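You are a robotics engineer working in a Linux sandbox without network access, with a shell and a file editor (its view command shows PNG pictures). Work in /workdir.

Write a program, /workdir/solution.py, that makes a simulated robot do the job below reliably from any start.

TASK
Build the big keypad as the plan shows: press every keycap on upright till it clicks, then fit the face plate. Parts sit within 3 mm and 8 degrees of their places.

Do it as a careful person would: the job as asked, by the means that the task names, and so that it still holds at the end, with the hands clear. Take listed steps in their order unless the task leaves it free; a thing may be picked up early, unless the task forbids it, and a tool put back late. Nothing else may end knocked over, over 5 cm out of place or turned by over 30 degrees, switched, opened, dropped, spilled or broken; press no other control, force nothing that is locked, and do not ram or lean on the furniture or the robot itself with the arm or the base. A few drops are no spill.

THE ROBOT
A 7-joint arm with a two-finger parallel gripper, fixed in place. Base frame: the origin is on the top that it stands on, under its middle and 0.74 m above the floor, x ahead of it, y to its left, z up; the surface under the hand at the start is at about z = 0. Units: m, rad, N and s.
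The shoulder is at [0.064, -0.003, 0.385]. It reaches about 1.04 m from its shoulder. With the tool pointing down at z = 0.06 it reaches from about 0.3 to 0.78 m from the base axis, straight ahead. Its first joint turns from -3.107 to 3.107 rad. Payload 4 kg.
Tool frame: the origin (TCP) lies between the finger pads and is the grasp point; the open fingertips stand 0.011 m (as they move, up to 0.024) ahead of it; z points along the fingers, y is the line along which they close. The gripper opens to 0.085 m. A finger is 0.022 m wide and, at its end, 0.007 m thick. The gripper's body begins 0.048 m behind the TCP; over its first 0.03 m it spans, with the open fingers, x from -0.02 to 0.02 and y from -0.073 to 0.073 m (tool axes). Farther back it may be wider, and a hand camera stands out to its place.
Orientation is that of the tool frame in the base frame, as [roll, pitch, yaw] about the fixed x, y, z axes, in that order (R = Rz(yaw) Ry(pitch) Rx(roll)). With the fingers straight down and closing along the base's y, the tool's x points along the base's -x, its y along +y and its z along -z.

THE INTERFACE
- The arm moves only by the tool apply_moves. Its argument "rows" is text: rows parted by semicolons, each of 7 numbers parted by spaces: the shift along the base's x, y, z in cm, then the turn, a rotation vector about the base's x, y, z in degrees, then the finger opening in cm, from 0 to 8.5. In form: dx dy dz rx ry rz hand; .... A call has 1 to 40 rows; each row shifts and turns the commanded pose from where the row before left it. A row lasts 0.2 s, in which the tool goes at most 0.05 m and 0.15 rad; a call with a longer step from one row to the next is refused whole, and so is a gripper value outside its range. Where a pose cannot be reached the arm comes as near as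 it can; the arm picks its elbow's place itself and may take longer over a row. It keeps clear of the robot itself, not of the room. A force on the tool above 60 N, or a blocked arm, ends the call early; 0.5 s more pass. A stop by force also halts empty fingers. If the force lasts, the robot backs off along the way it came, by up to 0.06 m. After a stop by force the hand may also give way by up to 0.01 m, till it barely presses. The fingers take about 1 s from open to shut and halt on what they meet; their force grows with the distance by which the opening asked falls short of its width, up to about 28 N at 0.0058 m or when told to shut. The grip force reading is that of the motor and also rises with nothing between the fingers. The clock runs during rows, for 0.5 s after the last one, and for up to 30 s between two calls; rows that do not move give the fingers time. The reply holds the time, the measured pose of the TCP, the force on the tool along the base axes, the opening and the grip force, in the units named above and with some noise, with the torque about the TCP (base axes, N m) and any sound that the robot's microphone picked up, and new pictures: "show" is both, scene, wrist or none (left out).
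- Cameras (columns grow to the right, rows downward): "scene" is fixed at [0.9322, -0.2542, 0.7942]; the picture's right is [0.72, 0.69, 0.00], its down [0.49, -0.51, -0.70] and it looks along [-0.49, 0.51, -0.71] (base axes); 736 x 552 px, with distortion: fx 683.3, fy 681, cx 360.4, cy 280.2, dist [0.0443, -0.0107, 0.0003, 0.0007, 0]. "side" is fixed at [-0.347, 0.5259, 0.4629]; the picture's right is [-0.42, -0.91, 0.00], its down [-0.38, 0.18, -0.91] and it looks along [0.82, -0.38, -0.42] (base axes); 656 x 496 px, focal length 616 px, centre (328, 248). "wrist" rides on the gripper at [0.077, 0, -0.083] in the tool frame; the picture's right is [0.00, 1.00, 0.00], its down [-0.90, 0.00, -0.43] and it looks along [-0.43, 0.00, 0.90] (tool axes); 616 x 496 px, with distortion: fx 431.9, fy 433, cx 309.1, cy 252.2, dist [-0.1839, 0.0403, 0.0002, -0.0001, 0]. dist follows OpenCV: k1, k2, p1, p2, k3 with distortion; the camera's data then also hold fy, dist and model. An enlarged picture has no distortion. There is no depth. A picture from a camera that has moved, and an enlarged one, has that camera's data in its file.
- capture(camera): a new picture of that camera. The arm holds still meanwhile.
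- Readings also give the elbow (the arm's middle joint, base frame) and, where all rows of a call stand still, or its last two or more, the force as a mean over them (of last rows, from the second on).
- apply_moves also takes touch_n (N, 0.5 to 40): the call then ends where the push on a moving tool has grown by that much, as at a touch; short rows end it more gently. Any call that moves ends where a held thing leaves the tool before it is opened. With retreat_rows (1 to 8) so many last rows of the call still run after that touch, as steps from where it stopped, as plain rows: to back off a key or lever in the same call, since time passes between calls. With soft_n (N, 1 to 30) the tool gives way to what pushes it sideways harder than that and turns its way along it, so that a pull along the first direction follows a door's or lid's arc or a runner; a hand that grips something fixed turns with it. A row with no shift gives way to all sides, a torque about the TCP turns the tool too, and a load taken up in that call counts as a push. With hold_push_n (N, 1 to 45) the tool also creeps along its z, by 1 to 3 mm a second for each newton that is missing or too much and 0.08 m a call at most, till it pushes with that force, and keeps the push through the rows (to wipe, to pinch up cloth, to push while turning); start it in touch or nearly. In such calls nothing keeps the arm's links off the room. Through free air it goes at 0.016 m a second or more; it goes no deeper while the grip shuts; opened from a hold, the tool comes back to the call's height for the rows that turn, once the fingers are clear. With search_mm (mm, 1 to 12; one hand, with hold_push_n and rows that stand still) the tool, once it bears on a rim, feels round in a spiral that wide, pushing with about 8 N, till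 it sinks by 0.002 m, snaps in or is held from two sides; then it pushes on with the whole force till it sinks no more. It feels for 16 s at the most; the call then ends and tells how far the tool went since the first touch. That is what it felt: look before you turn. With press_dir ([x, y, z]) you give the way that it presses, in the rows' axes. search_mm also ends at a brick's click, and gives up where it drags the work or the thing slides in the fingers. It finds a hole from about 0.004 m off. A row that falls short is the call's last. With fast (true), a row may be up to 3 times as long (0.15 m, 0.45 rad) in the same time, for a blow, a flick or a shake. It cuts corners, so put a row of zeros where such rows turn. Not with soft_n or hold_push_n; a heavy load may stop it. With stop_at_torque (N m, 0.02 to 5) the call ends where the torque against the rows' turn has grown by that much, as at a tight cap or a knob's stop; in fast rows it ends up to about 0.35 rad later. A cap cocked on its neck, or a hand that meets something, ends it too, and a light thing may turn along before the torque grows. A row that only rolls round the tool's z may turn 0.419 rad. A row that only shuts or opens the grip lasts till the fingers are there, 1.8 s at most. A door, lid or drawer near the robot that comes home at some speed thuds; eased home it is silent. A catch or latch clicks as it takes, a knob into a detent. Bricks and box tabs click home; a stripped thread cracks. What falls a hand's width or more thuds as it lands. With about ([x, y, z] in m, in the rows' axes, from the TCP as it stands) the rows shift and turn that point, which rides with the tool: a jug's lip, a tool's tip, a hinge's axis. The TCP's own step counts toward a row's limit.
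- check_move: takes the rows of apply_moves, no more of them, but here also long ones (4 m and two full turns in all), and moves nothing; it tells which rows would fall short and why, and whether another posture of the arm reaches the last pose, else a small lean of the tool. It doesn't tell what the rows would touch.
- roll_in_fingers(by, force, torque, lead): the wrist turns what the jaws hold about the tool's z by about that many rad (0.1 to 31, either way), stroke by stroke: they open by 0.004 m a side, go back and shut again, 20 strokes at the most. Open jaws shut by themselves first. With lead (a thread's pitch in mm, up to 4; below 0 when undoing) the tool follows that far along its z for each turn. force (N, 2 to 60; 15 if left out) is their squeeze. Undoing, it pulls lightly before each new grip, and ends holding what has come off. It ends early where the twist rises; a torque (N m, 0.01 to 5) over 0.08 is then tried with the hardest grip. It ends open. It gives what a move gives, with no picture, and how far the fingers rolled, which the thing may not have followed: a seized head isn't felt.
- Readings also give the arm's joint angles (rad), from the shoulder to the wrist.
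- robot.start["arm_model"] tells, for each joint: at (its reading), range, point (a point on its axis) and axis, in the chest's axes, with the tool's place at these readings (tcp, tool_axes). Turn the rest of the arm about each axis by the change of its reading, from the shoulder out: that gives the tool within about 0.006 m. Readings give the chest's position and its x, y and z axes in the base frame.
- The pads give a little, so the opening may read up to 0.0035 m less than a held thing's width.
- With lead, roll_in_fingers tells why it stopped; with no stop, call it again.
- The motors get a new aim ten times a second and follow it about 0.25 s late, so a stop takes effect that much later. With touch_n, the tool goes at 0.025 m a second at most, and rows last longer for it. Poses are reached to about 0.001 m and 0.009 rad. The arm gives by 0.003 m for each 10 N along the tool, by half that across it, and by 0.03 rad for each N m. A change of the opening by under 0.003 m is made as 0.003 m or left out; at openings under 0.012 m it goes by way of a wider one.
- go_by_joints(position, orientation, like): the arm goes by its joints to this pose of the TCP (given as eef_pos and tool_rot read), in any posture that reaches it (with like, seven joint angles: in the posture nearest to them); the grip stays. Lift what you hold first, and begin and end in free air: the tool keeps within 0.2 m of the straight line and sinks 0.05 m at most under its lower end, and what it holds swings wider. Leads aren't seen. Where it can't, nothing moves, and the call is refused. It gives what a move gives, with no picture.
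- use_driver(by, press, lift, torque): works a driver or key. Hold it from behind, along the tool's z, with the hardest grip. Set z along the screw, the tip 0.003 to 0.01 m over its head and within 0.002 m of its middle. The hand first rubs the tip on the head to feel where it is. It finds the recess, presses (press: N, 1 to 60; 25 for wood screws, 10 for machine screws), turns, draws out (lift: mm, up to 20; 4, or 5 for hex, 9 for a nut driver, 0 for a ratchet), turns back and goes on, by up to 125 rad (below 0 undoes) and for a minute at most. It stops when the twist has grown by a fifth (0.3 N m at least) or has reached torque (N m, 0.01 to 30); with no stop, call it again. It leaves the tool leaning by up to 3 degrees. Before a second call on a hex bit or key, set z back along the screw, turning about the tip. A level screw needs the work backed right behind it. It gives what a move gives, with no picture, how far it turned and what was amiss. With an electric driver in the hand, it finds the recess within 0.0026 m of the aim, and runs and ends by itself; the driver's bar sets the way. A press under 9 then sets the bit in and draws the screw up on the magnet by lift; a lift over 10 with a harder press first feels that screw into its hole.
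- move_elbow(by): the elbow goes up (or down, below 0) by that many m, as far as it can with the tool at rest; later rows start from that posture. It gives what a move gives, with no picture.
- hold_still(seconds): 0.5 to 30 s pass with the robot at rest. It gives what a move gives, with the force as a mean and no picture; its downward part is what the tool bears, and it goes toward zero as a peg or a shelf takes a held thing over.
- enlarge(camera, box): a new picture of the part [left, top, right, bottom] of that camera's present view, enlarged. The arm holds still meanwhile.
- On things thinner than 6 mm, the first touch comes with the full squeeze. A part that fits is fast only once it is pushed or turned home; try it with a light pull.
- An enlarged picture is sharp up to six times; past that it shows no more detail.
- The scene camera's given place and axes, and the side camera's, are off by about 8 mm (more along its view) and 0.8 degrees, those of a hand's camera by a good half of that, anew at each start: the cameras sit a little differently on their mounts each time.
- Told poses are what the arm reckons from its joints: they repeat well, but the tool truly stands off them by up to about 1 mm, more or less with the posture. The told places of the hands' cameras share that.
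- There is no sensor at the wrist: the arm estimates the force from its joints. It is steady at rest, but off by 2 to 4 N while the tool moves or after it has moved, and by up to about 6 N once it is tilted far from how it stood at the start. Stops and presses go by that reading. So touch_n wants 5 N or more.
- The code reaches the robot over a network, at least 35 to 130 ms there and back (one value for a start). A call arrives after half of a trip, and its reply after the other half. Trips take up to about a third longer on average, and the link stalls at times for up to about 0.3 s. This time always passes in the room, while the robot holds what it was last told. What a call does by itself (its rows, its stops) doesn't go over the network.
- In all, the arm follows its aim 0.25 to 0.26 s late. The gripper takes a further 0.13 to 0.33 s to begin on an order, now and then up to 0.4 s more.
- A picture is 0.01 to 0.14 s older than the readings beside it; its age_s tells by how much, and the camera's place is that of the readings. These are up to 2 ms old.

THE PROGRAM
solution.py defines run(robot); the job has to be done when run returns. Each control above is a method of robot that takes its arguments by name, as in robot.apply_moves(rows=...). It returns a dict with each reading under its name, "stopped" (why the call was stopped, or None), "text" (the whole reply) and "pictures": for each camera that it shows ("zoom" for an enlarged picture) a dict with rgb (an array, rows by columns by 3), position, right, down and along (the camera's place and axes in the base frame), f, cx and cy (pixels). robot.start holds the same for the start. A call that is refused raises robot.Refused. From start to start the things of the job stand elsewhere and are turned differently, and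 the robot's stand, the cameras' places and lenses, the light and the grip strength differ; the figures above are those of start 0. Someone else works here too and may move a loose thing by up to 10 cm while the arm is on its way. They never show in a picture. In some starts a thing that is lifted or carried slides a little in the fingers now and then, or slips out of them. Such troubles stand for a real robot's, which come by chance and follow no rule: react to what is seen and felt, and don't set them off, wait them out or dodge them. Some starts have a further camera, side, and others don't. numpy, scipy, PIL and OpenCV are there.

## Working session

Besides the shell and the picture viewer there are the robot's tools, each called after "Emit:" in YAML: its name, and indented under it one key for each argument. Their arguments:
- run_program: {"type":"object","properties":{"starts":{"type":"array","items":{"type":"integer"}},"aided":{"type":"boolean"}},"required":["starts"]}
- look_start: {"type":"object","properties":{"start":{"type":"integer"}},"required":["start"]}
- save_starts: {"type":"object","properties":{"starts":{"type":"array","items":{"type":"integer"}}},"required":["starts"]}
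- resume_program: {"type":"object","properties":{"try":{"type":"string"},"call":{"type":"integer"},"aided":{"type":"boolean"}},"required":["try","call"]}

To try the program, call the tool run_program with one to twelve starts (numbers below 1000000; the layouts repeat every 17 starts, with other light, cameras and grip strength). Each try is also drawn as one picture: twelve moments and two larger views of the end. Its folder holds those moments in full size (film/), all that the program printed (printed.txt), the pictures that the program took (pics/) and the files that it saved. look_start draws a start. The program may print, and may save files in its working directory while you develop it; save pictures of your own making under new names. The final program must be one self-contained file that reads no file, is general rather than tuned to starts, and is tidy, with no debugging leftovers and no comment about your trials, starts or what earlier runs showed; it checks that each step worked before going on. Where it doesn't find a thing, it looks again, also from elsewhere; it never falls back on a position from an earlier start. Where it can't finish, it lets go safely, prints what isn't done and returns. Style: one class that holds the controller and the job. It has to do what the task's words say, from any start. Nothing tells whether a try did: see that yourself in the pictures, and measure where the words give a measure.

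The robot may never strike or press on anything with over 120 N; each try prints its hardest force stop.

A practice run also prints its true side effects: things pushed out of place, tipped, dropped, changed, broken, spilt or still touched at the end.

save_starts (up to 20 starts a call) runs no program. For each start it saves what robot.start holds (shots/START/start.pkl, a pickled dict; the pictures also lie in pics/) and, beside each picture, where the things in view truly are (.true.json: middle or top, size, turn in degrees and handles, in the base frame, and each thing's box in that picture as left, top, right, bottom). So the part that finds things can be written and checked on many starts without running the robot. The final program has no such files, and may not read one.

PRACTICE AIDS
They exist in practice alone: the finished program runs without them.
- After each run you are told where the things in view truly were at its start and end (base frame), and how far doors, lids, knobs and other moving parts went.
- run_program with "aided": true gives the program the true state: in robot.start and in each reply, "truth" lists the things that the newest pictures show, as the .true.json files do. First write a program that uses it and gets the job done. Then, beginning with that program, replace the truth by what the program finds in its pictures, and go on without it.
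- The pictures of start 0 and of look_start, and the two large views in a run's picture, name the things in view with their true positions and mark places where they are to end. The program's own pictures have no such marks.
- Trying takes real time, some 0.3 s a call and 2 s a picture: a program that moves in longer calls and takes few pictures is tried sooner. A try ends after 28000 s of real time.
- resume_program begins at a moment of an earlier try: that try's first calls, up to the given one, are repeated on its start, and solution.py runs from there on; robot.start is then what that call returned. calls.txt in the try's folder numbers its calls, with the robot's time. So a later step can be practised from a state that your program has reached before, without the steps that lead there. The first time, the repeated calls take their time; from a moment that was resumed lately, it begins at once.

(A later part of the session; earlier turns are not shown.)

```bash
cd /workdir/dev; ls; cat mk.sh; cat part1.py
```

```text
a1.py
a2.py
a3.py
a4.py
a5.py
a6.py
debug.py
e1.py
e2.py
e3.py
faces.pkl
geo.py
main.py
mk.sh
mont.py
part1.py
part2.py
t1.py
th0.npy
xbase.py
cd /workdir/dev; cat part1.py part2.py > main.py; if [ "$1" = final ]; then cp main.py ../solution.py; else cat main.py debug.py > ../solution.py; fi; python3 -m py_compile ../solution.py
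"""Build the big keypad: press the twelve keycaps onto their stems, then fit the face plate.

Poses are 4 x 4 matrices and lengths are in metres. The board, the plate and a keycap each have
their origin in the middle of their upper face, with x to the right, y to the back (up the
legend) and z up. The hand's attitude is told by its heading (the side on which its camera
stands) and its lean (the fingers point that far towards the heading).
"""
from functools import lru_cache
from itertools import product
from types import SimpleNamespace

import cv2
import numpy as np
from scipy import ndimage
from scipy.optimize import least_squares
from scipy.spatial.transform import Rotation

# The plan, back row first, and the pen strokes of the legends (tenths of a millimetre).
PLAN = (("1", "2", "3", "Cancel"), ("4", "5", "6", "Clear"), ("7", "8", "9", "Confirm"))
UNDERLINE = "-68,-102 68,-99"
LEGENDS = {
    "1": "-29,49 36,100 28,15 27,-55",
    "2": "-2,104 46,104 67,78 56,38 -46,-33 47,-51",
    "3": "-38,96 7,112 35,89 31,49 -3,39 40,16 38,-27 1,-49 -42,-29",
    "4": "-27,104 -36,62 -33,5 23,4 | 22,55 30,-54",
    "5": "38,88 -20,91 -21,36 25,32 44,-1 31,-31 -5,-47 -31,-24",
    "6": "27,80 1,46 -26,-21 -15,-46 22,-48 42,-11 30,12 -10,20",
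    "7": "-26,87 31,68 12,8 7,-52 | -8,29 43,26",
    "8": "8,20 -34,73 -19,99 31,98 44,67 -40,-12 -28,-56 20,-53 43,-25 8,29",
    "9": "45,22 -2,26 -10,69 15,95 66,94 34,-66",
    "Cancel": "-79,41 -105,39 -114,12 -101,-12 -81,-8 | -35,-5 -56,-4 -54,25 -34,26 -34,-7 | "
              "-15,-12 -14,21 6,19 9,-12 | 53,27 31,21 31,-6 53,-7 | "
              "68,-4 89,11 68,15 69,-17 89,-14 | 105,48 104,-17 118,-14",
    "Clear": "-54,52 -93,52 -109,16 -96,-17 -64,-13 | -48,59 -40,-20 -18,-10 | "
             "-18,-2 14,19 -1,33 -18,17 -7,-21 18,-11 | 61,-29 36,-25 38,8 60,10 63,-30 | "
             "92,-25 91,6 110,10",
    "Confirm": "-87,36 -110,35 -119,11 -110,-11 -88,-7 | -64,26 -72,4 -59,-8 -44,8 -56,29 | "
               "-38,-4 -38,22 -19,19 -17,-4 | 5,-2 5,37 14,40 | -1,21 11,21 | 29,30 29,-2 | "
               "49,-9 43,20 60,24 | 79,-5 80,26 99,23 99,-4 | 101,22 120,22 123,-6",
}

# The parts. Rectangles are (x, y, half width, half depth); heights on the board count from its
# green circuit board.
SEATS = {name: (0.042 * (column - 1.5), 0.022 - 0.042 * row)
         for row, names in enumerate(PLAN) for column, name in enumerate(names)}
KEY_FACE, KEY_HEIGHT, TRAY_FLOOR = (0, 0, 0.014, 0.014), 0.015, 0.004
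BOARD_WOOD, BOARD_HEIGHT = (0, 0, 0.105, 0.092), 0.0285
CIRCUIT, CIRCUIT_THICKNESS = (0, -0.02, 0.083, 0.062), 0.0016
DOWELS = list(product((-0.093, 0.093), (-0.08, 0.08)))
STEM_TOP, SEATED_TOP, POST_TOP, DOWEL_TOP = 0.0135, 0.0215, 0.009, 0.0285
PLATE, PLATE_THICKNESS = (0, 0, 0.104, 0.09), 0.005
WINDOWS = [(x, y, 0.01525, 0.01525) for x, y in SEATS.values()]
DISPLAY, DISPLAY_HEIGHT = (0, 0.0625, 0.045, 0.013), 0.022

# The hand: boxes (least and greatest corner, tool axes) of one finger, from its pad outwards,
# and of what lies behind the fingers.
FINGERTIP, PAD_HALF_WIDTH = 0.0235, 0.011
FINGER_BOXES = (((-0.011, 0, 0.012), (0.011, 0.007, FINGERTIP)), ((-0.012, 0, -0.015), (0.012, 0.013, 0.012)))
BODY_BOXES = (((-0.02, 0, -0.08), (0.02, 0.062, -0.015)), ((-0.04, 0, -0.2), (0.04, 0.045, -0.08)),
              ((0.04, 0, -0.11), (0.1, 0.025, -0.068)))
WIDE_OPEN, KEY_OPENING, SEAT_OPENING, DISPLAY_OPENING = 0.085, 0.038, 0.034, 0.042

KEY_LIKENESS = 0.85
CARRY_HEIGHT = DOWEL_TOP + 0.012  # of a carried thing's underside, above the circuit board
TOUCH = 6
PUSHES = (28, 38, 45)
ALL_AXES, LEVEL_AXES = [0, 1, 2, 3, 4, 5], [0, 1, 2, 5]

# Where to look for the parts, in the board's frame: beside it first, then all around.
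LOOKOUTS = ((-0.26, 0), (0.28, 0), (0.42, -0.06), (0.02, -0.1), (0.25, -0.2), (-0.2, -0.12),
            (-0.36, 0.08), (0.4, 0.08), (-0.12, 0.06), (0.12, 0.06), (0.05, -0.28))


# ---------------------------------------------------------------- poses

def shift(x=0.0, y=0.0, z=0.0):
    pose = np.eye(4)
    pose[:3, 3] = x, y, z
    return pose


def turn(x=0.0, y=0.0, z=0.0):
    """The pose of a rotation vector."""
    pose = np.eye(4)
    pose[:3, :3] = cv2.Rodrigues(np.array([x, y, z], float))[0]
    return pose


def nudge(pose, amounts, axes=ALL_AXES):
    """The pose, shifted along and turned about some of its own axes (0-2 shift, 3-5 turn)."""
    twist = np.zeros(6)
    twist[axes] = amounts
    return pose @ shift(*twist[:3]) @ turn(*twist[3:])


def apply(pose, points):
    return np.asarray(points, float) @ pose[:3, :3].T + pose[:3, 3]


def inverse(pose):
    return np.linalg.inv(pose)


def wrap(angle):
    return (angle + np.pi) % (2 * np.pi) - np.pi


def yaw_of(pose):
    return np.arctan2(pose[1, 0], pose[0, 0])


def tilt_of(pose):
    return np.arccos(np.clip(pose[2, 2], -1, 1))


def levelled(pose, height=None):
    x, y, z = pose[:3, 3]
    return shift(x, y, z if height is None else height) @ turn(z=yaw_of(pose))


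def difference(start, end):
    """The shift and the rotation vector, in the base's axes, that lead from start to end."""
    return end[:3, 3] - start[:3, 3], Rotation.from_matrix(end[:3, :3] @ start[:3, :3].T).as_rotvec()


def close_to(pose, other, distance, angle):
    step, rotation = difference(pose, other)
    return np.linalg.norm(step) <= distance and np.linalg.norm(rotation) <= angle


def apart(pose, other):
    """The distance between two poses, seen from above."""
    return np.linalg.norm(pose[:2, 3] - other[:2, 3])


# ---------------------------------------------------------------- pictures

def make_view(picture, mount=None):
    """A picture with its camera; mount corrects the camera's told pose."""
    told = shift(*picture["position"])
    axes = np.column_stack([picture["right"], picture["down"], picture["along"]])
    told[:3, :3] = Rotation.from_matrix(axes).as_matrix()
    matrix = np.array([[picture["f"], 0, picture["cx"]],
                       [0, picture.get("fy", picture["f"]), picture["cy"]], [0, 0, 1]])
    rgb = np.asarray(picture["rgb"], np.float32)
    return SimpleNamespace(blurred={0: rgb}, size=np.array(rgb.shape[1::-1]), matrix=matrix,
                           dist=np.array(picture.get("dist", np.zeros(5)), float), told=told,
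                           camera=told if mount is None else told @ mount)


def project(view, points):
    """The pixels of points; far outside the picture for those that the lens can't see."""
    x, y, depth = np.moveaxis(apply(inverse(view.camera), points), -1, 0)
    x, y = x / np.maximum(depth, 1e-6), y / np.maximum(depth, 1e-6)
    k1, k2, p1, p2, k3 = view.dist
    r2 = x * x + y * y
    radial = 1 + r2 * (k1 + r2 * (k2 + r2 * k3))
    u = x * radial + 2 * p1 * x * y + p2 * (r2 + 2 * x * x)
    v = y * radial + p1 * (r2 + 2 * y * y) + 2 * p2 * x * y
    pixels = np.stack([u, v], -1) * np.diag(view.matrix)[:2] + view.matrix[:2, 2]
    return np.where((r2 < 2.0)[..., None], pixels, -1e4)


def in_picture(view, pixels, margin=1):
    return np.all((pixels >= margin) & (pixels <= view.size - 1 - margin), axis=-1)


def sample(view, points, step):
    """The colours at a 2-D array of points that lie step apart, and which of them are seen."""
    distance = np.linalg.norm(points.reshape(-1, 3).mean(0) - view.camera[:3, 3])
    pixels_per_step = view.matrix[0, 0] * step / distance
    blur = np.round(0.8 * pixels_per_step) / 2 if pixels_per_step > 1.3 else 0
    if blur not in view.blurred:
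        view.blurred[blur] = cv2.GaussianBlur(view.blurred[0], (0, 0), blur)
    pixels = project(view, points).astype(np.float32)
    colours = cv2.remap(view.blurred[blur], pixels, None, cv2.INTER_LINEAR, borderMode=cv2.BORDER_REPLICATE)
    return colours, in_picture(view, pixels)


def grid(half, step):
    """A square of points in the plane z = 0, in rows of equal y."""
    line = step * np.arange(-round(half / step), round(half / step) + 1)
    x, y = np.meshgrid(line, line)
    return np.stack([x, y, np.zeros_like(x)], -1)


def inside(points, rectangle):
    return np.all(np.abs(points[..., :2] - rectangle[:2]) <= rectangle[2:], axis=-1)


def meet_plane(eye, directions, height=0.0):
    return eye + directions * ((height - eye[2]) / directions[..., 2])[..., None]


def greenness(rgb):
    return rgb[..., 1] - rgb[..., 0]


def blueness(rgb):
    return rgb[..., 2] - rgb[..., 0]


def brightness(rgb):
    return rgb[..., :2].max(-1)


def standardised(values):
    values = values - values.mean(-1, keepdims=True)
    return values / (np.linalg.norm(values, axis=-1, keepdims=True) + 1e-6)


# ---------------------------------------------------------------- outlines

def outline(rectangle, spacing, corner, hole=False):
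    """Rows of a point on a rectangle's edge and the direction that leads off the material."""
    x, y, half_x, half_y = rectangle
    sign = -1 if hole else 1
    rows = []
    for side in (-1, 1):
        rows += [(x + along, y + side * half_y, 0, 0, side * sign, 0)
                 for along in np.linspace(corner - half_x, half_x - corner, int(2 * half_x / spacing))]
        rows += [(x + side * half_x, y + along, 0, side * sign, 0, 0)
                 for along in np.linspace(corner - half_y, half_y - corner, int(2 * half_y / spacing))]
    return np.array(rows)


def trace_edges(view, pose, edges, quality, reach):
    """Find, within reach of each edge point, where the quality of the colour falls off most."""
    points, normals = edges[:, :3], edges[:, 3:]
    step = max(reach / 12, 0.00006)
    offsets = step * np.arange(-18, 19)
    across = points[:, None] + normals[:, None] * offsets[:, None]
    along = np.cross(normals, (0, 0, 1))[:, None] * 0.0004
    colours, seen = sample(view, apply(pose, np.vstack([across - along, across, across + along])), step)
    profile = quality(colours).reshape(3, len(points), -1).mean(0)
    fall = -ndimage.gaussian_filter1d(profile, 2.0, order=1, axis=1)
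    rows, best = np.arange(len(points)), 6 + fall[:, 6:-6].argmax(1)
    before, peak, after = (fall[rows, best + k] for k in (-1, 0, 1))
    offset = offsets[best] + step * np.clip((before - after) / (2 * (before - 2 * peak + after) - 1e-9), -1, 1)
    good = seen.reshape(3, len(points), -1).all((0, 2)) & (peak >= np.maximum(before, after))
    good &= peak > max(0.2 * np.percentile(peak, 80), 0.3)
    found = apply(inverse(view.camera) @ pose, points + normals * offset[:, None])
    return SimpleNamespace(edges=edges[good], sights=found[good])


def edge_errors(trace, camera, pose):
    """How far the traced edges lie from where a thing at this pose has them."""
    relative = inverse(pose) @ camera
    found = meet_plane(relative[:3, 3], trace.sights @ relative[:3, :3].T, trace.edges[:, 2])
    return np.sum((found - trace.edges[:, :3]) * trace.edges[:, 3:], axis=1)


def robust_fit(errors, count):
    """The parameters, from zero on, that make most of the errors small beside 1."""
    return least_squares(errors, np.zeros(count), loss="cauchy", x_scale=0.001, max_nfev=25).x


def fit_outline(view, pose, edges, quality, axes, reaches):
    """Refine a pose by its edges; also gives the share of the edge points that bear it out."""
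    for reach in reaches:
        trace = trace_edges(view, pose, edges, quality, reach)
        if len(trace.edges) < 12:
            return pose, 0.0

        def errors(amounts):
            misses = edge_errors(trace, view.camera, nudge(pose, amounts, axes))
            return np.r_[misses / (reach / 6), amounts / 0.02]

        pose = nudge(pose, robust_fit(errors, len(axes)), axes)
    return pose, np.sum(np.abs(edge_errors(trace, view.camera, pose)) < 0.0005) / len(edges)


def match_pattern(view, centre, half, quality, pattern):
    """The level pose, within half of the centre, at which a pattern of colour fits best."""
    step = 0.003
    points = apply(shift(*centre), grid(half + 0.14, step))
    colours, seen = sample(view, points, step)
    image = np.where(seen, quality(colours) / (colours.mean(-1) + 20), 0).astype(np.float32)
    image = np.where(seen, image - np.median(image[seen]), 0) if seen.any() else image
    patch = grid(0.14, step)
    best_score, best_pose = -np.inf, None
    for yaw in np.radians(np.arange(0, 360, 4)):
        template = pattern(apply(turn(z=-yaw), patch)).astype(np.float32)
        scores = cv2.matchTemplate(image, template - template.mean(), cv2.TM_CCORR)
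        _, score, _, (column, row) = cv2.minMaxLoc(scores)
        if score > best_score:
            middle = points[row + len(patch) // 2, column + len(patch) // 2]
            best_score, best_pose = score, shift(*middle) @ turn(z=yaw)
    return best_pose


# ---------------------------------------------------------------- the board and the plate

def board_pattern(points):
    return np.where(inside(points, CIRCUIT), 1.0, np.where(inside(points, BOARD_WOOD), -1.0, 0.0))


def circuit_edges(view, board):
    """The outline of the circuit board: its lower edge where the camera sees its side."""
    edges = outline(CIRCUIT, 0.004, 0.008)
    eye = (inverse(board) @ view.camera)[:3, 3]
    edges[np.sum((eye - edges[:, :3]) * edges[:, 3:], axis=1) > 0, 2] = -CIRCUIT_THICKNESS
    return edges


def see_board(view, centre, half):
    """The pose of the board, if the picture shows it within half of the centre."""
    board = match_pattern(view, centre, half, greenness, board_pattern)
    board, share = fit_outline(view, board, circuit_edges(view, board), greenness, LEVEL_AXES,
                               (0.008, 0.005, 0.003, 0.0015))
    return board if share > 0.5 else None


def plate_pattern(points):
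    cut_out = np.any([inside(points, rectangle) for rectangle in WINDOWS + [DISPLAY]], axis=0)
    return inside(points, PLATE) & ~cut_out


def fit_plate(view, plate, reaches=(0.005, 0.004, 0.0025, 0.0012)):
    edges = np.vstack([outline(PLATE, 0.005, 0.006)]
                      + [outline(window, 0.006, 0.004, hole=True) for window in WINDOWS])
    return fit_outline(view, plate, edges, blueness, ALL_AXES, reaches)


def see_plate(view, centre, half):
    """The pose of the face plate, if the picture shows it within half of the centre."""
    plate, share = fit_plate(view, match_pattern(view, centre, half, blueness, plate_pattern))
    return plate if share > 0.45 else None


# ---------------------------------------------------------------- the keycaps

@lru_cache(maxsize=None)
def legend_image(name, blur):
    """A legend's ink in pixels of a tenth of a millimetre, 160 of them to each side of the middle."""
    image = np.zeros((321, 321), np.uint8)
    for strokes, width in ((LEGENDS[name], 19 if name.isdigit() else 7), (UNDERLINE, 11)):
        for stroke in strokes.split("|"):
            corners = np.array([pair.split(",") for pair in stroke.split()], np.int32)
            cv2.polylines(image, [corners + 160], False, 255, width)
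    return cv2.GaussianBlur(image.astype(np.float32), (0, 0), blur * 1e4)


def read_image(image, points, step):
    """The values at points of an image that was taken on a grid."""
    middle = len(image) // 2
    return ndimage.map_coordinates(image, [points[..., 1] / step + middle, points[..., 0] / step + middle],
                                   order=1, mode="nearest")


def ink_image(colours, step, blur):
    """How much darker than their surroundings thin lines are; shadows leave it alone."""
    light = cv2.GaussianBlur(brightness(colours), (0, 0), 0.6)
    size = 2 * round(0.003 / step) + 1
    paper = cv2.morphologyEx(light, cv2.MORPH_CLOSE, cv2.getStructuringElement(cv2.MORPH_ELLIPSE, (size, size)))
    return cv2.GaussianBlur((paper - light) / (paper + 10), (0, 0), blur / step)


def card_coloured(colours):
    """Where a picture is tan, orange, yellow or leaf green."""
    red, green, blue = np.moveaxis(colours + 1, -1, 0)
    return (blue < 0.85 * brightness(colours)) & (blue < 0.9 * red) & (green > 0.3 * red)


def face_points(step):
    points = grid(0.0135, step).reshape(-1, 3)
    return points[np.linalg.norm(points, axis=1) <= 0.0132]


@lru_cache(maxsize=None)
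def legend_bank(step):
    """Yaws all the way round, and the ink on a face for each legend at each of them."""
    yaws = np.radians(np.arange(0, 360, 10))
    inks = [read_image(legend_image(name, 0.001), apply(turn(z=-yaw), face_points(step)), 1e-4)
            for name, yaw in product(LEGENDS, yaws)]
    return yaws, standardised(np.array(inks, np.float32))


def fit_key(view, name, pose, axes, edge_reach=None):
    """Refine a keycap's pose by its legend, and by its edges if asked; also gives the likeness."""
    step, blur = 0.0005, 0.0005
    ink = ink_image(sample(view, apply(pose, grid(0.022, step)), step)[0], step, blur)
    eye = (inverse(pose) @ view.camera)[:3, 3]
    pixel = np.linalg.norm(eye) / view.matrix[0, 0]
    points = face_points(0.0007)
    legend = standardised(read_image(legend_image(name, round(np.hypot(0.0006, 0.7 * pixel), 4)), points, 1e-4))
    trace = edge_reach and trace_edges(view, pose, outline(KEY_FACE, 0.0015, 0.003), brightness, edge_reach)

    def mismatch(amounts):
        sights = apply(nudge(np.eye(4), amounts, axes), points) - eye
        return standardised(read_image(ink, meet_plane(eye, sights), step)) - legend

    def errors(amounts):
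        misses = edge_errors(trace, view.camera, nudge(pose, amounts, axes)) if trace else np.zeros(0)
        return np.r_[mismatch(amounts) * 20, misses / 0.00015, amounts / np.array([0.02] * 3 + [0.3] * 3)[axes]]

    amounts = robust_fit(errors, len(axes))
    return nudge(pose, amounts, axes), 1 - np.sum(mismatch(amounts) ** 2) / 2


def outline_share(view, pose, tolerance):
    """The share of a keycap's outline along which its bright face is seen to end."""
    edges = outline(KEY_FACE, 0.002, 0.003)
    trace = trace_edges(view, pose, edges, brightness, 0.004)
    return np.sum(np.abs(edge_errors(trace, view.camera, pose)) < tolerance) / len(edges)


def see_keys(view, plane, half):
    """The keycaps whose faces lie about in a plane, within half of its origin, likeliest first."""
    step = 0.00125
    points = grid(half + 0.015, step)
    colours, seen = sample(view, apply(plane, points), step)
    ink = ink_image(colours, step, 0.0006)
    card = cv2.blur(card_coloured(colours).astype(np.float32), (17, 17))
    whole = ndimage.minimum_filter(seen, 23, mode="constant")
    rows, columns = np.nonzero(whole & (card > 0.75) & (cv2.blur(ink, (15, 15)) > 0.025))
    yaws, bank = legend_bank(step)
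    across, up = np.rint(face_points(step)[:, :2] / step).astype(int).T

    def likeness(row, column):
        return standardised(ink[row[..., None] + up, column[..., None] + across]) @ bank.T

    scores = np.zeros_like(ink)
    for first in range(0, len(rows), 4000):
        chunk = rows[first:first + 4000], columns[first:first + 4000]
        scores[chunk] = likeness(*chunk).max(1)
    keys = []
    for row, column in np.argwhere((scores > 0.55) & (scores == ndimage.maximum_filter(scores, 9))):
        table = likeness(row, column).reshape(len(LEGENDS), len(yaws))
        for index in np.argsort(-table.max(1))[:3]:
            name = list(LEGENDS)[index]
            pose = plane @ shift(*points[row, column]) @ turn(z=yaws[table[index].argmax()])
            if outline_share(view, pose, 0.002) > 0.4:
                pose, score = fit_key(view, name, pose, LEVEL_AXES)
                if score > KEY_LIKENESS and outline_share(view, pose, 0.001) > 0.45:
                    keys.append(SimpleNamespace(name=name, pose=pose, score=score))
    return distinct(keys)


def distinct(keys):
    """Of readings that share a name or a place, the likeliest."""
    kept = []
    for key in sorted(keys, key=lambda key: -key.score):
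        if all(key.name != other.name and apart(key.pose, other.pose) > 0.018 for other in kept):
            kept.append(key)
    return kept


def measure_key(view, name, expected, axes):
    """The exact pose of a keycap that a close picture shows near the expected one, or None."""
    for pitch in (0, 0.3, -0.3, 0.6, -0.6):
        for axis in [axis for axis in axes if axis in (3, 4)] or [3]:
            keys = [key for key in see_keys(view, nudge(expected, [pitch], [axis]), 0.016) if key.name == name]
            if keys:
                pose = fit_key(view, name, keys[0].pose, axes)[0]
                pose = fit_key(view, name, pose, axes, edge_reach=0.001)[0]
                return fit_key(view, name, pose, axes, edge_reach=0.0005)[0]
    return None
```

```bash
cd /workdir/dev; cat part2.py; cat debug.py
```

```text
# ---------------------------------------------------------------- the hand

def attitude(heading, lean, roll=0.0):
    return turn(z=heading) @ turn(y=-lean) @ turn(x=np.pi + roll)


def angles_of(tool):
    heading, pitch, roll = Rotation.from_matrix((tool @ turn(x=np.pi))[:3, :3]).as_euler("ZYX")
    return heading, -pitch, roll


def pinch(heading, lean, depth):
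    """The tool's pose, in a face's frame, that centres the pads on its sides, depth below it."""
    tool = attitude(heading, lean)
    across, along = np.meshgrid(np.linspace(-PAD_HALF_WIDTH, PAD_HALF_WIDTH, 23),
                                np.linspace(FINGERTIP - 0.037, FINGERTIP, 38))
    pad = apply(tool, np.stack([across, np.zeros_like(across), along], -1)).reshape(-1, 3)
    drop = -depth - pad[:, 2].min()
    x, y, _ = pad[pad[:, 2] + drop <= 0].mean(0)
    return shift(-x, -y, drop) @ tool


def fingertip_height(tool):
    return apply(tool, [(side * PAD_HALF_WIDTH, 0, FINGERTIP) for side in (-1, 1)])[:, 2].min()


def clearance(tool, opening, obstacles):
    """The least distance of the hand from some points; below zero where they are inside it."""
    points = apply(inverse(tool), obstacles)
    points[:, 1] = np.abs(points[:, 1])
    boxes = np.concatenate([np.array(FINGER_BOXES) + (0, opening / 2, 0), BODY_BOXES])
    boxes[len(FINGER_BOXES):, 0, 1] = -boxes[len(FINGER_BOXES):, 1, 1]
    outside = np.maximum(boxes[:, :1] - points, points - boxes[:, 1:])
    return (np.linalg.norm(np.maximum(outside, 0), axis=-1) + np.minimum(outside.max(-1), 0)).min()


def walls(pose, rectangle, bottom, top):
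    """Points on the sides of a block."""
    rim = outline(rectangle, 0.003, 0)[:, :3]
    return apply(pose, np.vstack([rim + (0, 0, z) for z in np.arange(top, bottom, -0.004)]))


class KeypadBuilder:
    """Drives the arm, and builds the keypad with it."""

    def __init__(self, robot):
        self.robot = robot
        self.note(robot.start)
        self.opening = min(self.reading["gripper_width"], WIDE_OPEN)
        model = robot.start["arm_model"]
        joints = np.array(model["point"] + [model["tcp"]]) + robot.start["chest position"]
        self.shoulder = np.r_[joints[0, :2], joints[1, 2]]
        self.upper_arm, self.forearm, self.hand_length = np.linalg.norm(np.diff(joints[1::2], axis=0), axis=1)
        self.lens = make_view(robot.start["pictures"]["wrist"])
        self.camera_on_tool = inverse(self.tool) @ self.lens.told
        self.mount = np.eye(4)
        self.board = None
        self.plate = None
        self.keys = {}
        self.seated = set()
        self.plate_fitted = False
        self.failed_grasps = []

    # ------------------------------------------------------------ moving

    def note(self, reply):
        self.reading = reply
        self.tool = shift(*reply["eef_pos"])
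        self.tool[:3, :3] = Rotation.from_euler("xyz", reply["tool_rot"]).as_matrix()
        return reply

    def rows(self, poses, opening, step=np.inf, angle=np.inf):
        """Rows that lead through the poses, none longer than step or turning more than angle."""
        rows = []
        for start, end in zip([self.tool] + poses, poses):
            move, rotation = difference(start, end)
            count = 1 + int(max(np.linalg.norm(move) / step, np.linalg.norm(rotation) / angle))
            numbers = [*(100 * move / count), *np.degrees(rotation / count), 100 * opening]
            rows += [" ".join(f"{number:.4f}" for number in numbers)] * count
        return rows

    def move(self, poses, step=0.04, **options):
        """Go straight from pose to pose; tells whether the arm got through unstopped."""
        rows = self.rows(poses, self.opening, step, 0.14)
        for first in range(0, len(rows), 40):
            if self.note(self.robot.apply_moves(rows=";".join(rows[first:first + 40]), **options))["stopped"]:
                return False
        return True

    def settle(self, target, distance=0.0005, angle=0.005):
        """Take out what the arm is left short of a pose."""
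        for _ in range(3):
            if close_to(self.tool, target, distance, angle) or not self.move([target, target]):
                break
        return close_to(self.tool, target, 0.003, 0.03)

    def set_opening(self, opening):
        if opening != self.opening:
            self.opening = opening
            self.move([self.tool])

    def holds(self, width):
        return width - 0.004 < self.reading["gripper_width"] < width + 0.002

    def push_down(self, force, **options):
        """Press straight down with a force; tells whether something clicked."""
        still = f"0 0 0 0 0 0 {100 * self.opening:.2f}"
        self.note(self.robot.apply_moves(rows=f"{still};{still}", hold_push_n=force,
                                         press_dir=[0, 0, -1], **options))
        return self.clicked()

    def clicked(self):
        return any(word in str(self.reading.get("heard", "")) for word in ("snap", "click"))

    def azimuth(self, point):
        return np.arctan2(point[1] - self.shoulder[1], point[0] - self.shoulder[0])

    def wrist_of(self, tool):
        return apply(tool, (0, 0, -self.hand_length))

    def twist_of(self, tool):
        """How far the last joint is from the middle of its range."""
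        return wrap(angles_of(tool)[0] - self.azimuth(self.wrist_of(tool)))

    def reach_margin(self, tool):
        """By how much the wrist is neither too near the shoulder nor too far from it."""
        span = np.linalg.norm(self.wrist_of(tool) - self.shoulder)
        return min(span - 0.255, self.upper_arm + self.forearm - 0.01 - span)

    def reachable(self, tool):
        return self.reach_margin(tool) > 0 and abs(self.twist_of(tool)) < 2.85

    def passable(self, poses, opening):
        rows = self.rows(poses, opening)
        return "would fall short" not in self.robot.check_move(rows=";".join(rows))

    def route(self, end, height, timing):
        """Poses that swing round the shoulder to the end, no lower than height on the way.

        The hand turns within the part of the way that timing names, and never through the
        stop of the last joint.
        """
        def polar(tool):
            heading, lean, roll = angles_of(tool)
            x, y, z = tool[:3, 3]
            azimuth = self.azimuth((x, y))
            radius = np.linalg.norm((x, y) - self.shoulder[:2])
            return np.array([azimuth, radius, max(z, height), wrap(heading - azimuth), lean, roll])

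        first, last = polar(self.tool), polar(end)
        last[0] = first[0] + wrap(last[0] - first[0])
        joint = self.reading["joint angles"][-1]
        first[3] = joint + wrap(first[3] - joint)
        count = 2 + int(max(apart(self.tool, end) / 0.035, np.abs(last - first)[3:].max() / 0.3))
        poses = []
        for part in np.linspace(0, 1, min(count, 20)):
            parts = np.repeat([part, np.interp(part, timing, (0, 1))], 3)
            azimuth, radius, z, twist, lean, roll = first + (last - first) * parts
            x, y = self.shoulder[:2] + radius * np.array([np.cos(azimuth), np.sin(azimuth)])
            poses.append(shift(x, y, z) @ attitude(azimuth + twist, lean, roll))
        return poses + [end]

    def travel(self, end, height=0.1):
        """Bring the tool to a pose by a way that passes over the things on the table."""
        if apart(self.tool, end) < 0.01 and close_to(self.tool, end, 0.1, 0.15):
            return self.move([end])
        routes = [self.route(end, height, timing) for timing in ((0, 1), (0.5, 1), (0, 0.5), (0.35, 0.65))]
        for poses in sorted(routes, key=lambda poses: -min(0.02, *map(self.reach_margin, poses))):
            if self.passable(poses, self.opening):
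                return self.move(poses)
        return False

    def straighten_arm(self):
        """Go to an easy posture above the table, with the elbow up and the last joint centred."""
        azimuth = self.azimuth(self.tool[:3, 3] if self.board is None else self.board[:3, 3])
        x, y = self.shoulder[:2] + 0.42 * np.array([np.cos(azimuth), np.sin(azimuth)])
        if self.tool[2, 3] < 0.17:
            self.move([self.tool @ shift(z=self.tool[2, 3] - 0.17)])
        rotation = Rotation.from_matrix(attitude(azimuth, 0)[:3, :3])
        try:
            self.note(self.robot.go_by_joints(position=[x, y, 0.2], orientation=rotation.as_euler("xyz").tolist(),
                                              like=[azimuth, 0.55, 0, 1.8, 0, 0.8, 0]))
        except self.robot.Refused:
            pass

    def go(self, end):
        """Travel with an empty hand, by way of an easy posture if the arm needs one."""
        if self.travel(end):
            return True
        self.straighten_arm()
        return self.travel(end)

    # ------------------------------------------------------------ looking

    def picture(self):
        return make_view(self.robot.capture(camera="wrist")["pictures"]["wrist"], self.mount)

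    def close_up(self, pose, half):
        """An enlarged picture of what lies within half of a pose."""
        self.lens.camera = self.tool @ self.camera_on_tool @ self.mount
        pixels = project(self.lens, apply(pose, grid(half, half).reshape(-1, 3)))
        corners = np.clip([pixels.min(0), pixels.max(0)], 0, self.lens.size).astype(int)
        if np.any(corners[1] - corners[0] < 40):
            return self.picture()
        reply = self.robot.enlarge(camera="wrist", box=corners.ravel().tolist())
        return make_view(reply["pictures"]["zoom"], self.mount)

    def aim(self, point, distance, twist, lean):
        """The tool's pose at which the hand's camera has a point in the middle of its picture."""
        tool = attitude(self.azimuth(point) + twist, lean)
        return shift(*(point - apply(tool @ self.camera_on_tool, (0, 0, distance)))) @ tool

    def look_at(self, point, distance, twist=0.0, lean=0.44):
        """A picture of a point, from as near to the wished attitude as the arm can get."""
        changes = sorted(product(np.arange(-1.2, 1.3, 0.4), np.arange(-0.6, 0.5, 0.1)),
                         key=lambda change: 0.4 * abs(change[0]) + abs(change[1]))
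        poses = [self.aim(np.asarray(point), distance, twist + more_twist, lean + more_lean)
                 for more_twist, more_lean in changes]
        self.opening = WIDE_OPEN
        for pose in [pose for pose in poses if self.reachable(pose) and self.reach_margin(pose) > 0.01][:3]:
            if self.go(pose):
                self.move([self.tool])
                return self.picture()
        return None

    def board_guesses(self):
        """Places where the fixed cameras see something like the board, then all round the arm."""
        for camera in ("scene", "side"):
            if camera in self.robot.start["pictures"]:
                view = make_view(self.robot.capture(camera=camera)["pictures"][camera])
                yield match_pattern(view, (*self.shoulder[:2], BOARD_HEIGHT), 0.7, greenness, board_pattern)[:3, 3]
        first = self.azimuth(self.tool[:3, 3])
        for azimuth in first + np.array([0, 0.5, -0.5, 1.0, -1.0]):
            yield np.r_[self.shoulder[:2] + 0.45 * np.array([np.cos(azimuth), np.sin(azimuth)]), BOARD_HEIGHT]

    def find_board(self):
        for guess in self.board_guesses():
            view = self.look_at(guess, 0.3)
            board = view and see_board(view, guess, 0.2)
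            if board is not None and self.calibrate(board):
                return True
        return False

    def calibrate(self, board):
        """Find the board's exact pose and how the hand's camera sits, from views all round."""
        middle = apply(board, (*CIRCUIT[:2], 0))
        views, boards = [], []
        for twist, lean in ((0, 0.5), (0, -0.2), (-1.5, 0.15), (0, 0.15), (1.5, 0.15)):
            view = self.look_at(middle, 0.22, twist, lean)
            seen = view and see_board(view, board[:3, 3], 0.06)
            if seen is not None:
                views.append(view)
                boards.append(seen)
        if len(views) < 3:
            return False
        traces = [trace_edges(view, seen, circuit_edges(view, seen), greenness, 0.0015)
                  for view, seen in zip(views, boards)]

        def errors(amounts):
            mount, pose = nudge(self.mount, amounts[:6]), nudge(boards[0], amounts[6:], LEVEL_AXES)
            return np.concatenate([edge_errors(trace, view.told @ mount, pose)
                                   for view, trace in zip(views, traces)])

        amounts = least_squares(errors, np.zeros(10), loss="soft_l1", f_scale=0.0004, x_scale=0.001).x
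        if np.median(np.abs(errors(amounts))) > 0.0006:
            return False
        self.mount, self.board = nudge(self.mount, amounts[:6]), nudge(boards[0], amounts[6:], LEVEL_AXES)
        return True

    def table_height(self):
        return self.board[2, 3] - BOARD_HEIGHT

    def seat(self, name):
        return self.board @ shift(*SEATS[name], SEATED_TOP)

    def take_stock(self, view):
        """Note the loose keycaps and the plate that a picture shows."""
        lying = self.table_height() + TRAY_FLOOR
        centre = meet_plane(view.camera[:3, 3], view.camera[:3, 2], lying + KEY_HEIGHT)
        keys = see_keys(view, shift(*centre), 0.34)
        if apart(self.board, shift(*centre)) < 0.2:
            keys += see_keys(view, self.board @ shift(z=SEATED_TOP), 0.11)
        self.keys.update({key.name: key.pose for key in distinct(keys) if key.name not in self.seated})
        if self.plate is None:
            self.plate = see_plate(view, (*centre[:2], lying + PLATE_THICKNESS), 0.2)

    def survey(self, found, first=None):
        """Look from one place after another, beginning at first, till found() is true."""
        places = [apply(self.board, (x, y, 0)) for x, y in LOOKOUTS]
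        if first is not None:
            places = sorted(places + [first[:3, 3]], key=lambda place: apart(shift(*place), first))
        for twist, (x, y, _) in product((0.0, 1.0), places):
            if found():
                break
            view = self.look_at((x, y, self.table_height() + KEY_HEIGHT), 0.3, twist)
            if view:
                self.take_stock(view)
        return found()

    # ------------------------------------------------------------ grasping

    def board_obstacles(self):
        points = [walls(self.board, BOARD_WOOD, -BOARD_HEIGHT, 0)]
        for x, y in DOWELS:
            points += [walls(self.board, (x, y, 0.008, 0.008), 0, POST_TOP),
                       walls(self.board, (x, y, 0.003, 0.003), POST_TOP, DOWEL_TOP)]
        return np.vstack(points)

    def obstacles(self, name):
        """Points on all that is known to stand on the table, but for the named part."""
        points = [self.board_obstacles()]
        keys = {**self.keys, **{other: self.seat(other) for other in self.seated}}
        points += [walls(pose, KEY_FACE, -KEY_HEIGHT, 0) for other, pose in keys.items() if other != name]
< truncated lines 315-367 >
...      if self.move([ready, shift(z=0.004) @ raised], step=0.012, touch_n=2 * TOUCH) and self.settle(raised, 0.001, 0.02):
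            if not self.move([grasp], step=0.004, touch_n=TOUCH):
                self.move([shift(z=0.0007) @ self.tool])
            if fingertip_height(inverse(face) @ self.tool) < -0.0045:
                opening = self.opening
                self.set_opening(0.0)
                if self.holds(width):
                    self.held = inverse(self.tool) @ face
                    if self.move(self.way_out(self.tool), step=0.015) and self.holds(width):
                        return True
                    self.put_down_here()
                    return False
                self.set_opening(opening)
        self.failed_grasps.append(plan)
        self.move(self.way_out(self.tool))
        return False

    def put_down_here(self):
        """Lower whatever the fingers hold till it rests on something, let go and draw back."""
        width = self.reading["gripper_width"]
        if self.opening == 0 and width > 0.003:
            drop = fingertip_height(self.tool) - self.table_height()
            if not self.move([shift(z=-drop) @ self.tool], step=0.004, touch_n=TOUCH):
                self.move([shift(z=0.0005) @ self.tool])
            self.set_opening(min(width + 0.008, WIDE_OPEN))
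        self.move(self.way_out(self.tool))

    def carry(self, held, target, thickness):
        """Carry a part, level and clear of the dowels, to above its target."""
        top = self.board[2, 3] + CARRY_HEIGHT + thickness
        end = levelled(target, top) @ inverse(held)
        return self.travel(end, end[2, 3])

    def set_aside(self, held, thickness):
        """Set a keycap down on the free table before the board, where it is easy to take anew."""
        obstacles = self.obstacles(None)
        spots = [apply(self.board, (x, y, 0)) for y in (-0.16, -0.22) for x in (0.08, 0.0, 0.16, -0.06)]
        for x, y, _ in spots:
            if np.linalg.norm(obstacles[:, :2] - (x, y), axis=1).min() < 0.055:
                continue
            spot = shift(x, y, self.table_height() + thickness)
            targets = [spot @ turn(z=yaw) for yaw in np.radians(np.arange(0, 360, 15))]
            target = min(targets, key=lambda target: abs(self.twist_of(target @ inverse(held))))
            if self.reachable(target @ inverse(held)) and self.carry(held, target, thickness):
                self.put_down_here()
                return target
        self.put_down_here()
        return None

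    # ------------------------------------------------------------ the keycaps

    def plan_key(self, name):
        return self.plan_grasp(name, self.keys[name], self.seat(name), range(4), (0.0105, 0.007), KEY_OPENING)

    def pick_key(self, name):
        """Look closely at a keycap and take it; gives its pose in the hand, or None."""
        expected = self.keys[name]
        plans = self.plan_key(name)
        plan = plans and self.first_passable(plans, KEY_OPENING)
        self.opening = KEY_OPENING
        if not plan or not self.go(self.way_out(expected @ plan.grip)[1]):
            self.straighten_arm()
            return None
        face = measure_key(self.close_up(expected, 0.032), name, expected, ALL_AXES)
        if face is None:
            self.last_seen = self.keys.pop(name)
            return None
        self.keys[name] = face = levelled(face) if tilt_of(face) < 0.1 else face
        if not close_to(face, expected, 0.012, 0.15):
            return None
        if not self.grasp(plan, face, 2 * KEY_FACE[2]):
            return None
        del self.keys[name]
        return self.held

    def measure_held_key(self, name, held):
        """Where a keycap now sits in the fingers: it can only slide and swivel between the pads."""
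        expected = self.tool @ held
        swivel = 3 + np.abs(held[1, :2]).argmax()
        face = measure_key(self.close_up(expected, 0.028), name, expected, LEVEL_AXES + [swivel])
        return None if face is None else inverse(self.tool) @ face

    def press_on(self, name, held):
        """Carry a keycap to its stem and press it till it clicks; tells whether it did."""
        seat, posts = self.seat(name), self.board_obstacles()
        for _ in range(3):
            if not self.can_place(seat @ inverse(held), posts) or not self.carry(held, seat, KEY_HEIGHT):
                break
            measured = self.measure_held_key(name, held) if self.holds(2 * KEY_FACE[2]) else None
            if measured is None:
                break
            held = measured
            home = seat @ inverse(held)
            if not self.can_place(home, posts) or fingertip_height(home) < self.board[2, 3] + 0.004:
                break
            over_stem = shift(z=STEM_TOP + KEY_HEIGHT - SEATED_TOP + 0.004) @ home
            if self.move([shift(z=0.022) @ over_stem, over_stem], step=0.008, touch_n=2 * TOUCH):
                self.settle(over_stem, 0.0006, 0.01)
                self.move([shift(z=-0.002) @ home], step=0.002, touch_n=TOUCH)
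                for force in PUSHES:
                    if self.clicked() or self.push_down(force, search_mm=4):
                        self.set_opening(SEAT_OPENING)
                        self.move([shift(z=0.035) @ self.tool], step=0.015)
                        return True
            self.move([shift(z=0.03) @ self.tool], step=0.015)
        self.last_seen = self.tool @ held
        if self.reading["gripper_width"] > 0.003:
            spot = self.set_aside(held, KEY_HEIGHT)
            if spot is not None:
                self.keys[name] = spot
        return False

    def check_keys(self):
        """Look at the board; the names of the keycaps that are seen upright on their stems."""
        good = set()
        for twist in (0.0, 0.8):
            if len(good) < len(SEATS) and self.look_at(apply(self.board, (*CIRCUIT[:2], SEATED_TOP)), 0.2, twist):
                view = self.close_up(self.board @ shift(*CIRCUIT[:2], SEATED_TOP), 0.085)
                for name in SEATS:
                    pose, score = fit_key(view, name, self.seat(name), LEVEL_AXES, edge_reach=0.0012)
                    if score > KEY_LIKENESS and close_to(pose, self.seat(name), 0.003, 0.1):
                        good.add(name)
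        return good

    def mount_keys(self):
        """Press all keycaps on, those first that are easiest to take."""
        self.last_seen = None
        tries = dict.fromkeys(SEATS, 0)
        while True:
            if len(self.seated) == len(SEATS):
                self.seated = self.check_keys()
            wanted = [name for name in SEATS if name not in self.seated and tries[name] < 8]
            if not wanted:
                return len(self.seated) == len(SEATS)
            if not self.survey(lambda: all(name in self.keys for name in wanted), self.last_seen):
                for name in wanted:
                    tries[name] += 0 if name in self.keys else 4
                wanted = [name for name in wanted if name in self.keys]
            if wanted:
                name = min(wanted, key=lambda name: min([plan.cost for plan in self.plan_key(name)], default=9))
                tries[name] += 1
                held = self.pick_key(name)
                if held is not None and self.press_on(name, held):
                    self.seated.add(name)

    # ------------------------------------------------------------ the face plate

    def plate_seat(self):
        return self.board @ shift(z=POST_TOP + PLATE_THICKNESS)

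    def look_at_plate(self, expected):
        """Look at the plate from above; gives its pose, or None if it isn't about there."""
        view = self.look_at(expected[:3, 3], 0.26)
        return view and see_plate(view, expected[:3, 3], 0.12)

    def measure_plate(self, expected):
        """The plate's exact pose, from close by, or None if it isn't about where it is expected."""
        plate, share = fit_plate(self.picture(), expected)
        return plate if share > 0.15 else None

    def pick_plate(self):
        """Take the plate by its display; gives its pose in the hand, or None."""
        display = shift(*DISPLAY[:2], DISPLAY_HEIGHT)
        plans = self.plan_grasp("plate", self.plate @ display, self.plate_seat() @ display, (0, 2), (0.018,),
                                DISPLAY_OPENING)
        plan = plans and self.first_passable(plans, DISPLAY_OPENING)
        self.opening = DISPLAY_OPENING
        if not plan or not self.go(self.way_out(plan.face @ plan.grip)[1]):
            self.straighten_arm()
            return None
        plate = self.measure_plate(self.plate)
        if plate is None or not self.grasp(plan, plate @ display, 2 * DISPLAY[3]):
            return None
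        return self.held @ inverse(display)

    def lay_plate(self, held):
        """Carry the plate over the dowels and lower it onto them."""
        seat = self.plate_seat()
        over_dowels = shift(z=DOWEL_TOP - POST_TOP + 0.005) @ seat
        for _ in range(4):
            if not self.carry(held, seat, PLATE_THICKNESS + 0.008) or not self.holds(2 * DISPLAY[3]):
                break
            for _ in range(3):
                plate = self.measure_plate(self.tool @ held)
                if plate is None or close_to(plate, over_dowels, 0.0006, 0.004):
                    break
                held = inverse(self.tool) @ plate
                self.move([over_dowels @ inverse(held)], step=0.006, touch_n=2 * TOUCH)
                self.settle(over_dowels @ inverse(held), 0.0004, 0.002)
            if plate is None:
                break
            self.move([shift(z=seat[2, 3] - plate[2, 3] - 0.001) @ self.tool], step=0.002, touch_n=TOUCH)
            plate = self.measure_plate(self.tool @ held)
            if plate is not None and close_to(plate, seat, 0.0025, 0.025):
                self.set_opening(DISPLAY_OPENING)
                self.move(self.way_out(self.tool), step=0.015)
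                return
            self.move([shift(z=0.03) @ self.tool], step=0.006)
        self.put_down_here()

    def mount_plate(self):
        for _ in range(8):
            last_seen = self.plate
            self.plate = None if last_seen is None else self.look_at_plate(last_seen)
            if not self.survey(lambda: self.plate is not None, last_seen):
                return False
            if close_to(self.plate, self.plate_seat(), 0.002, 0.015):
                return True
            held = self.pick_plate()
            if held is not None:
                self.lay_plate(held)
                self.plate = levelled(self.tool @ held, self.plate_seat()[2, 3])
        return False

    # ------------------------------------------------------------ the job

    def build(self):
        """Do the job; gives what is left undone, or None."""
        self.straighten_arm()
        if not self.find_board():
            return "the switch board was not found, so nothing is built"
        if not self.mount_keys():
            missing = ", ".join(name for name in SEATS if name not in self.seated)
            return f"keycaps {missing} are not on, so the face plate is not fitted either"
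        if not self.mount_plate():
            return "all keycaps are on, but the face plate is not fitted"
        return None


def run(robot):
    builder = KeypadBuilder(robot)
    undone = builder.build()
    print(f"Not done: {undone}." if undone else "The keypad is built.")


# ======== development tracing ========
import time as _time, pickle as _pickle, traceback as _tb
_plain_run = run
def _fmt(v):
    if isinstance(v, np.ndarray) and v.shape == (4, 4):
        e = np.degrees(Rotation.from_matrix(v[:3, :3]).as_euler("ZYX"))
        return "<%.1f %.1f %.1f|%.1f %.1f %.1f>" % (*(v[:3, 3] * 1000), *e)
    if isinstance(v, SimpleNamespace):
        if hasattr(v, "side"): return "plan(side %d lean %.0f depth %.1f cost %.2f)" % (v.side, np.degrees(v.lean), v.depth * 1000, v.cost)
        if hasattr(v, "name"): return "%s:%.2f%s" % (v.name, v.score, _fmt(v.pose))
        return "view"
    if isinstance(v, (list, tuple, set)): return "[" + " ".join(_fmt(x) for x in list(v)[:12]) + "]" if len(v) <= 12 else "[..%d]" % len(v)
    if isinstance(v, np.ndarray): return str(v.round(3).tolist()) if v.size < 8 else "arr"
    if isinstance(v, float): return "%.4g" % v
    if callable(v): return "fn"
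    return str(v)
class _Proxy:
    def __init__(self, r): self._r = r; self.start = r.start; self.Refused = r.Refused; self.n = 0; self.log = []; self.t = 0; self.elbow = 0
    def __getattr__(self, name):
        f = getattr(self._r, name)
        def call(**kw):
            rep = f(**kw); self.n += 1
            self.log.append((self.n, name, kw, {k: v for k, v in rep.items() if k != "pictures"}, {c: {k: v for k, v in p.items() if k != "rgb"} for c, p in rep.get("pictures", {}).items()}))
            if "time" in rep: self.t = rep["time"]
            if name == "check_move":
                if "would fall short" in rep: print("      #%d check: %s" % (self.n, rep["would fall short"][:150]))
            elif "eef_pos" in rep and (rep["stopped"] or "heard" in rep or "hold_push_n" in kw or name != "apply_moves"):
                print("      #%d %s %s pos %s F %s w %s heard %s went %s stop: %s" % (self.n, name, {k: v for k, v in kw.items() if k not in ("rows", "press_dir", "position", "orientation", "like")}, rep["eef_pos"], rep["wrist_force"], rep["gripper_width"], rep.get("heard"), rep.get("the tool went since the first touch"), str(rep["stopped"])[:110]))
            return rep
        return call
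def _trace(owner, name, P, depth=[0]):
    f = owner[name] if isinstance(owner, dict) else getattr(owner, name)
    def g(*a, **k):
        n0 = P.n; depth[0] += 1
        try: r = f(*a, **k)
        finally: depth[0] -= 1
        print("  " * depth[0] + "%s(%s) #%d-%d t%.0f -> %s" % (name, " ".join(_fmt(x) for x in a if not isinstance(x, KeypadBuilder)), n0, P.n, P.t, _fmt(r)))
        if name == "calibrate": print("  MOUNT", _fmt(a[0].mount), "BOARD", _fmt(a[0].board)); P.mount = a[0].mount; P.board = a[0].board
        if name == "take_stock": print("  STOCK", " ".join(n + _fmt(p) for n, p in a[0].keys.items()), "plate", _fmt(a[0].plate))
        return r
    if isinstance(owner, dict): owner[name] = g
    else: setattr(owner, name, g)
def run(robot):
    P = _Proxy(robot); P.mount = P.board = None
    for n in "calibrate take_stock first_passable grasp put_down_here set_aside measure_held_key press_on pick_key check_keys look_at_plate measure_plate pick_plate lay_plate straighten_arm look_closely find_toppled right_key thumb_press recheck_board".split():
        if hasattr(KeypadBuilder, n): _trace(KeypadBuilder, n, P)
    _trace(_plain_run.__globals__, "measure_key", P)
    try: _plain_run(P)
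    except Exception: _tb.print_exc(); raise
    finally:
        _pickle.dump(dict(log=P.log, mount=P.mount, board=P.board), open("log.pkl", "wb")); print("cpu", _time.process_time())
```

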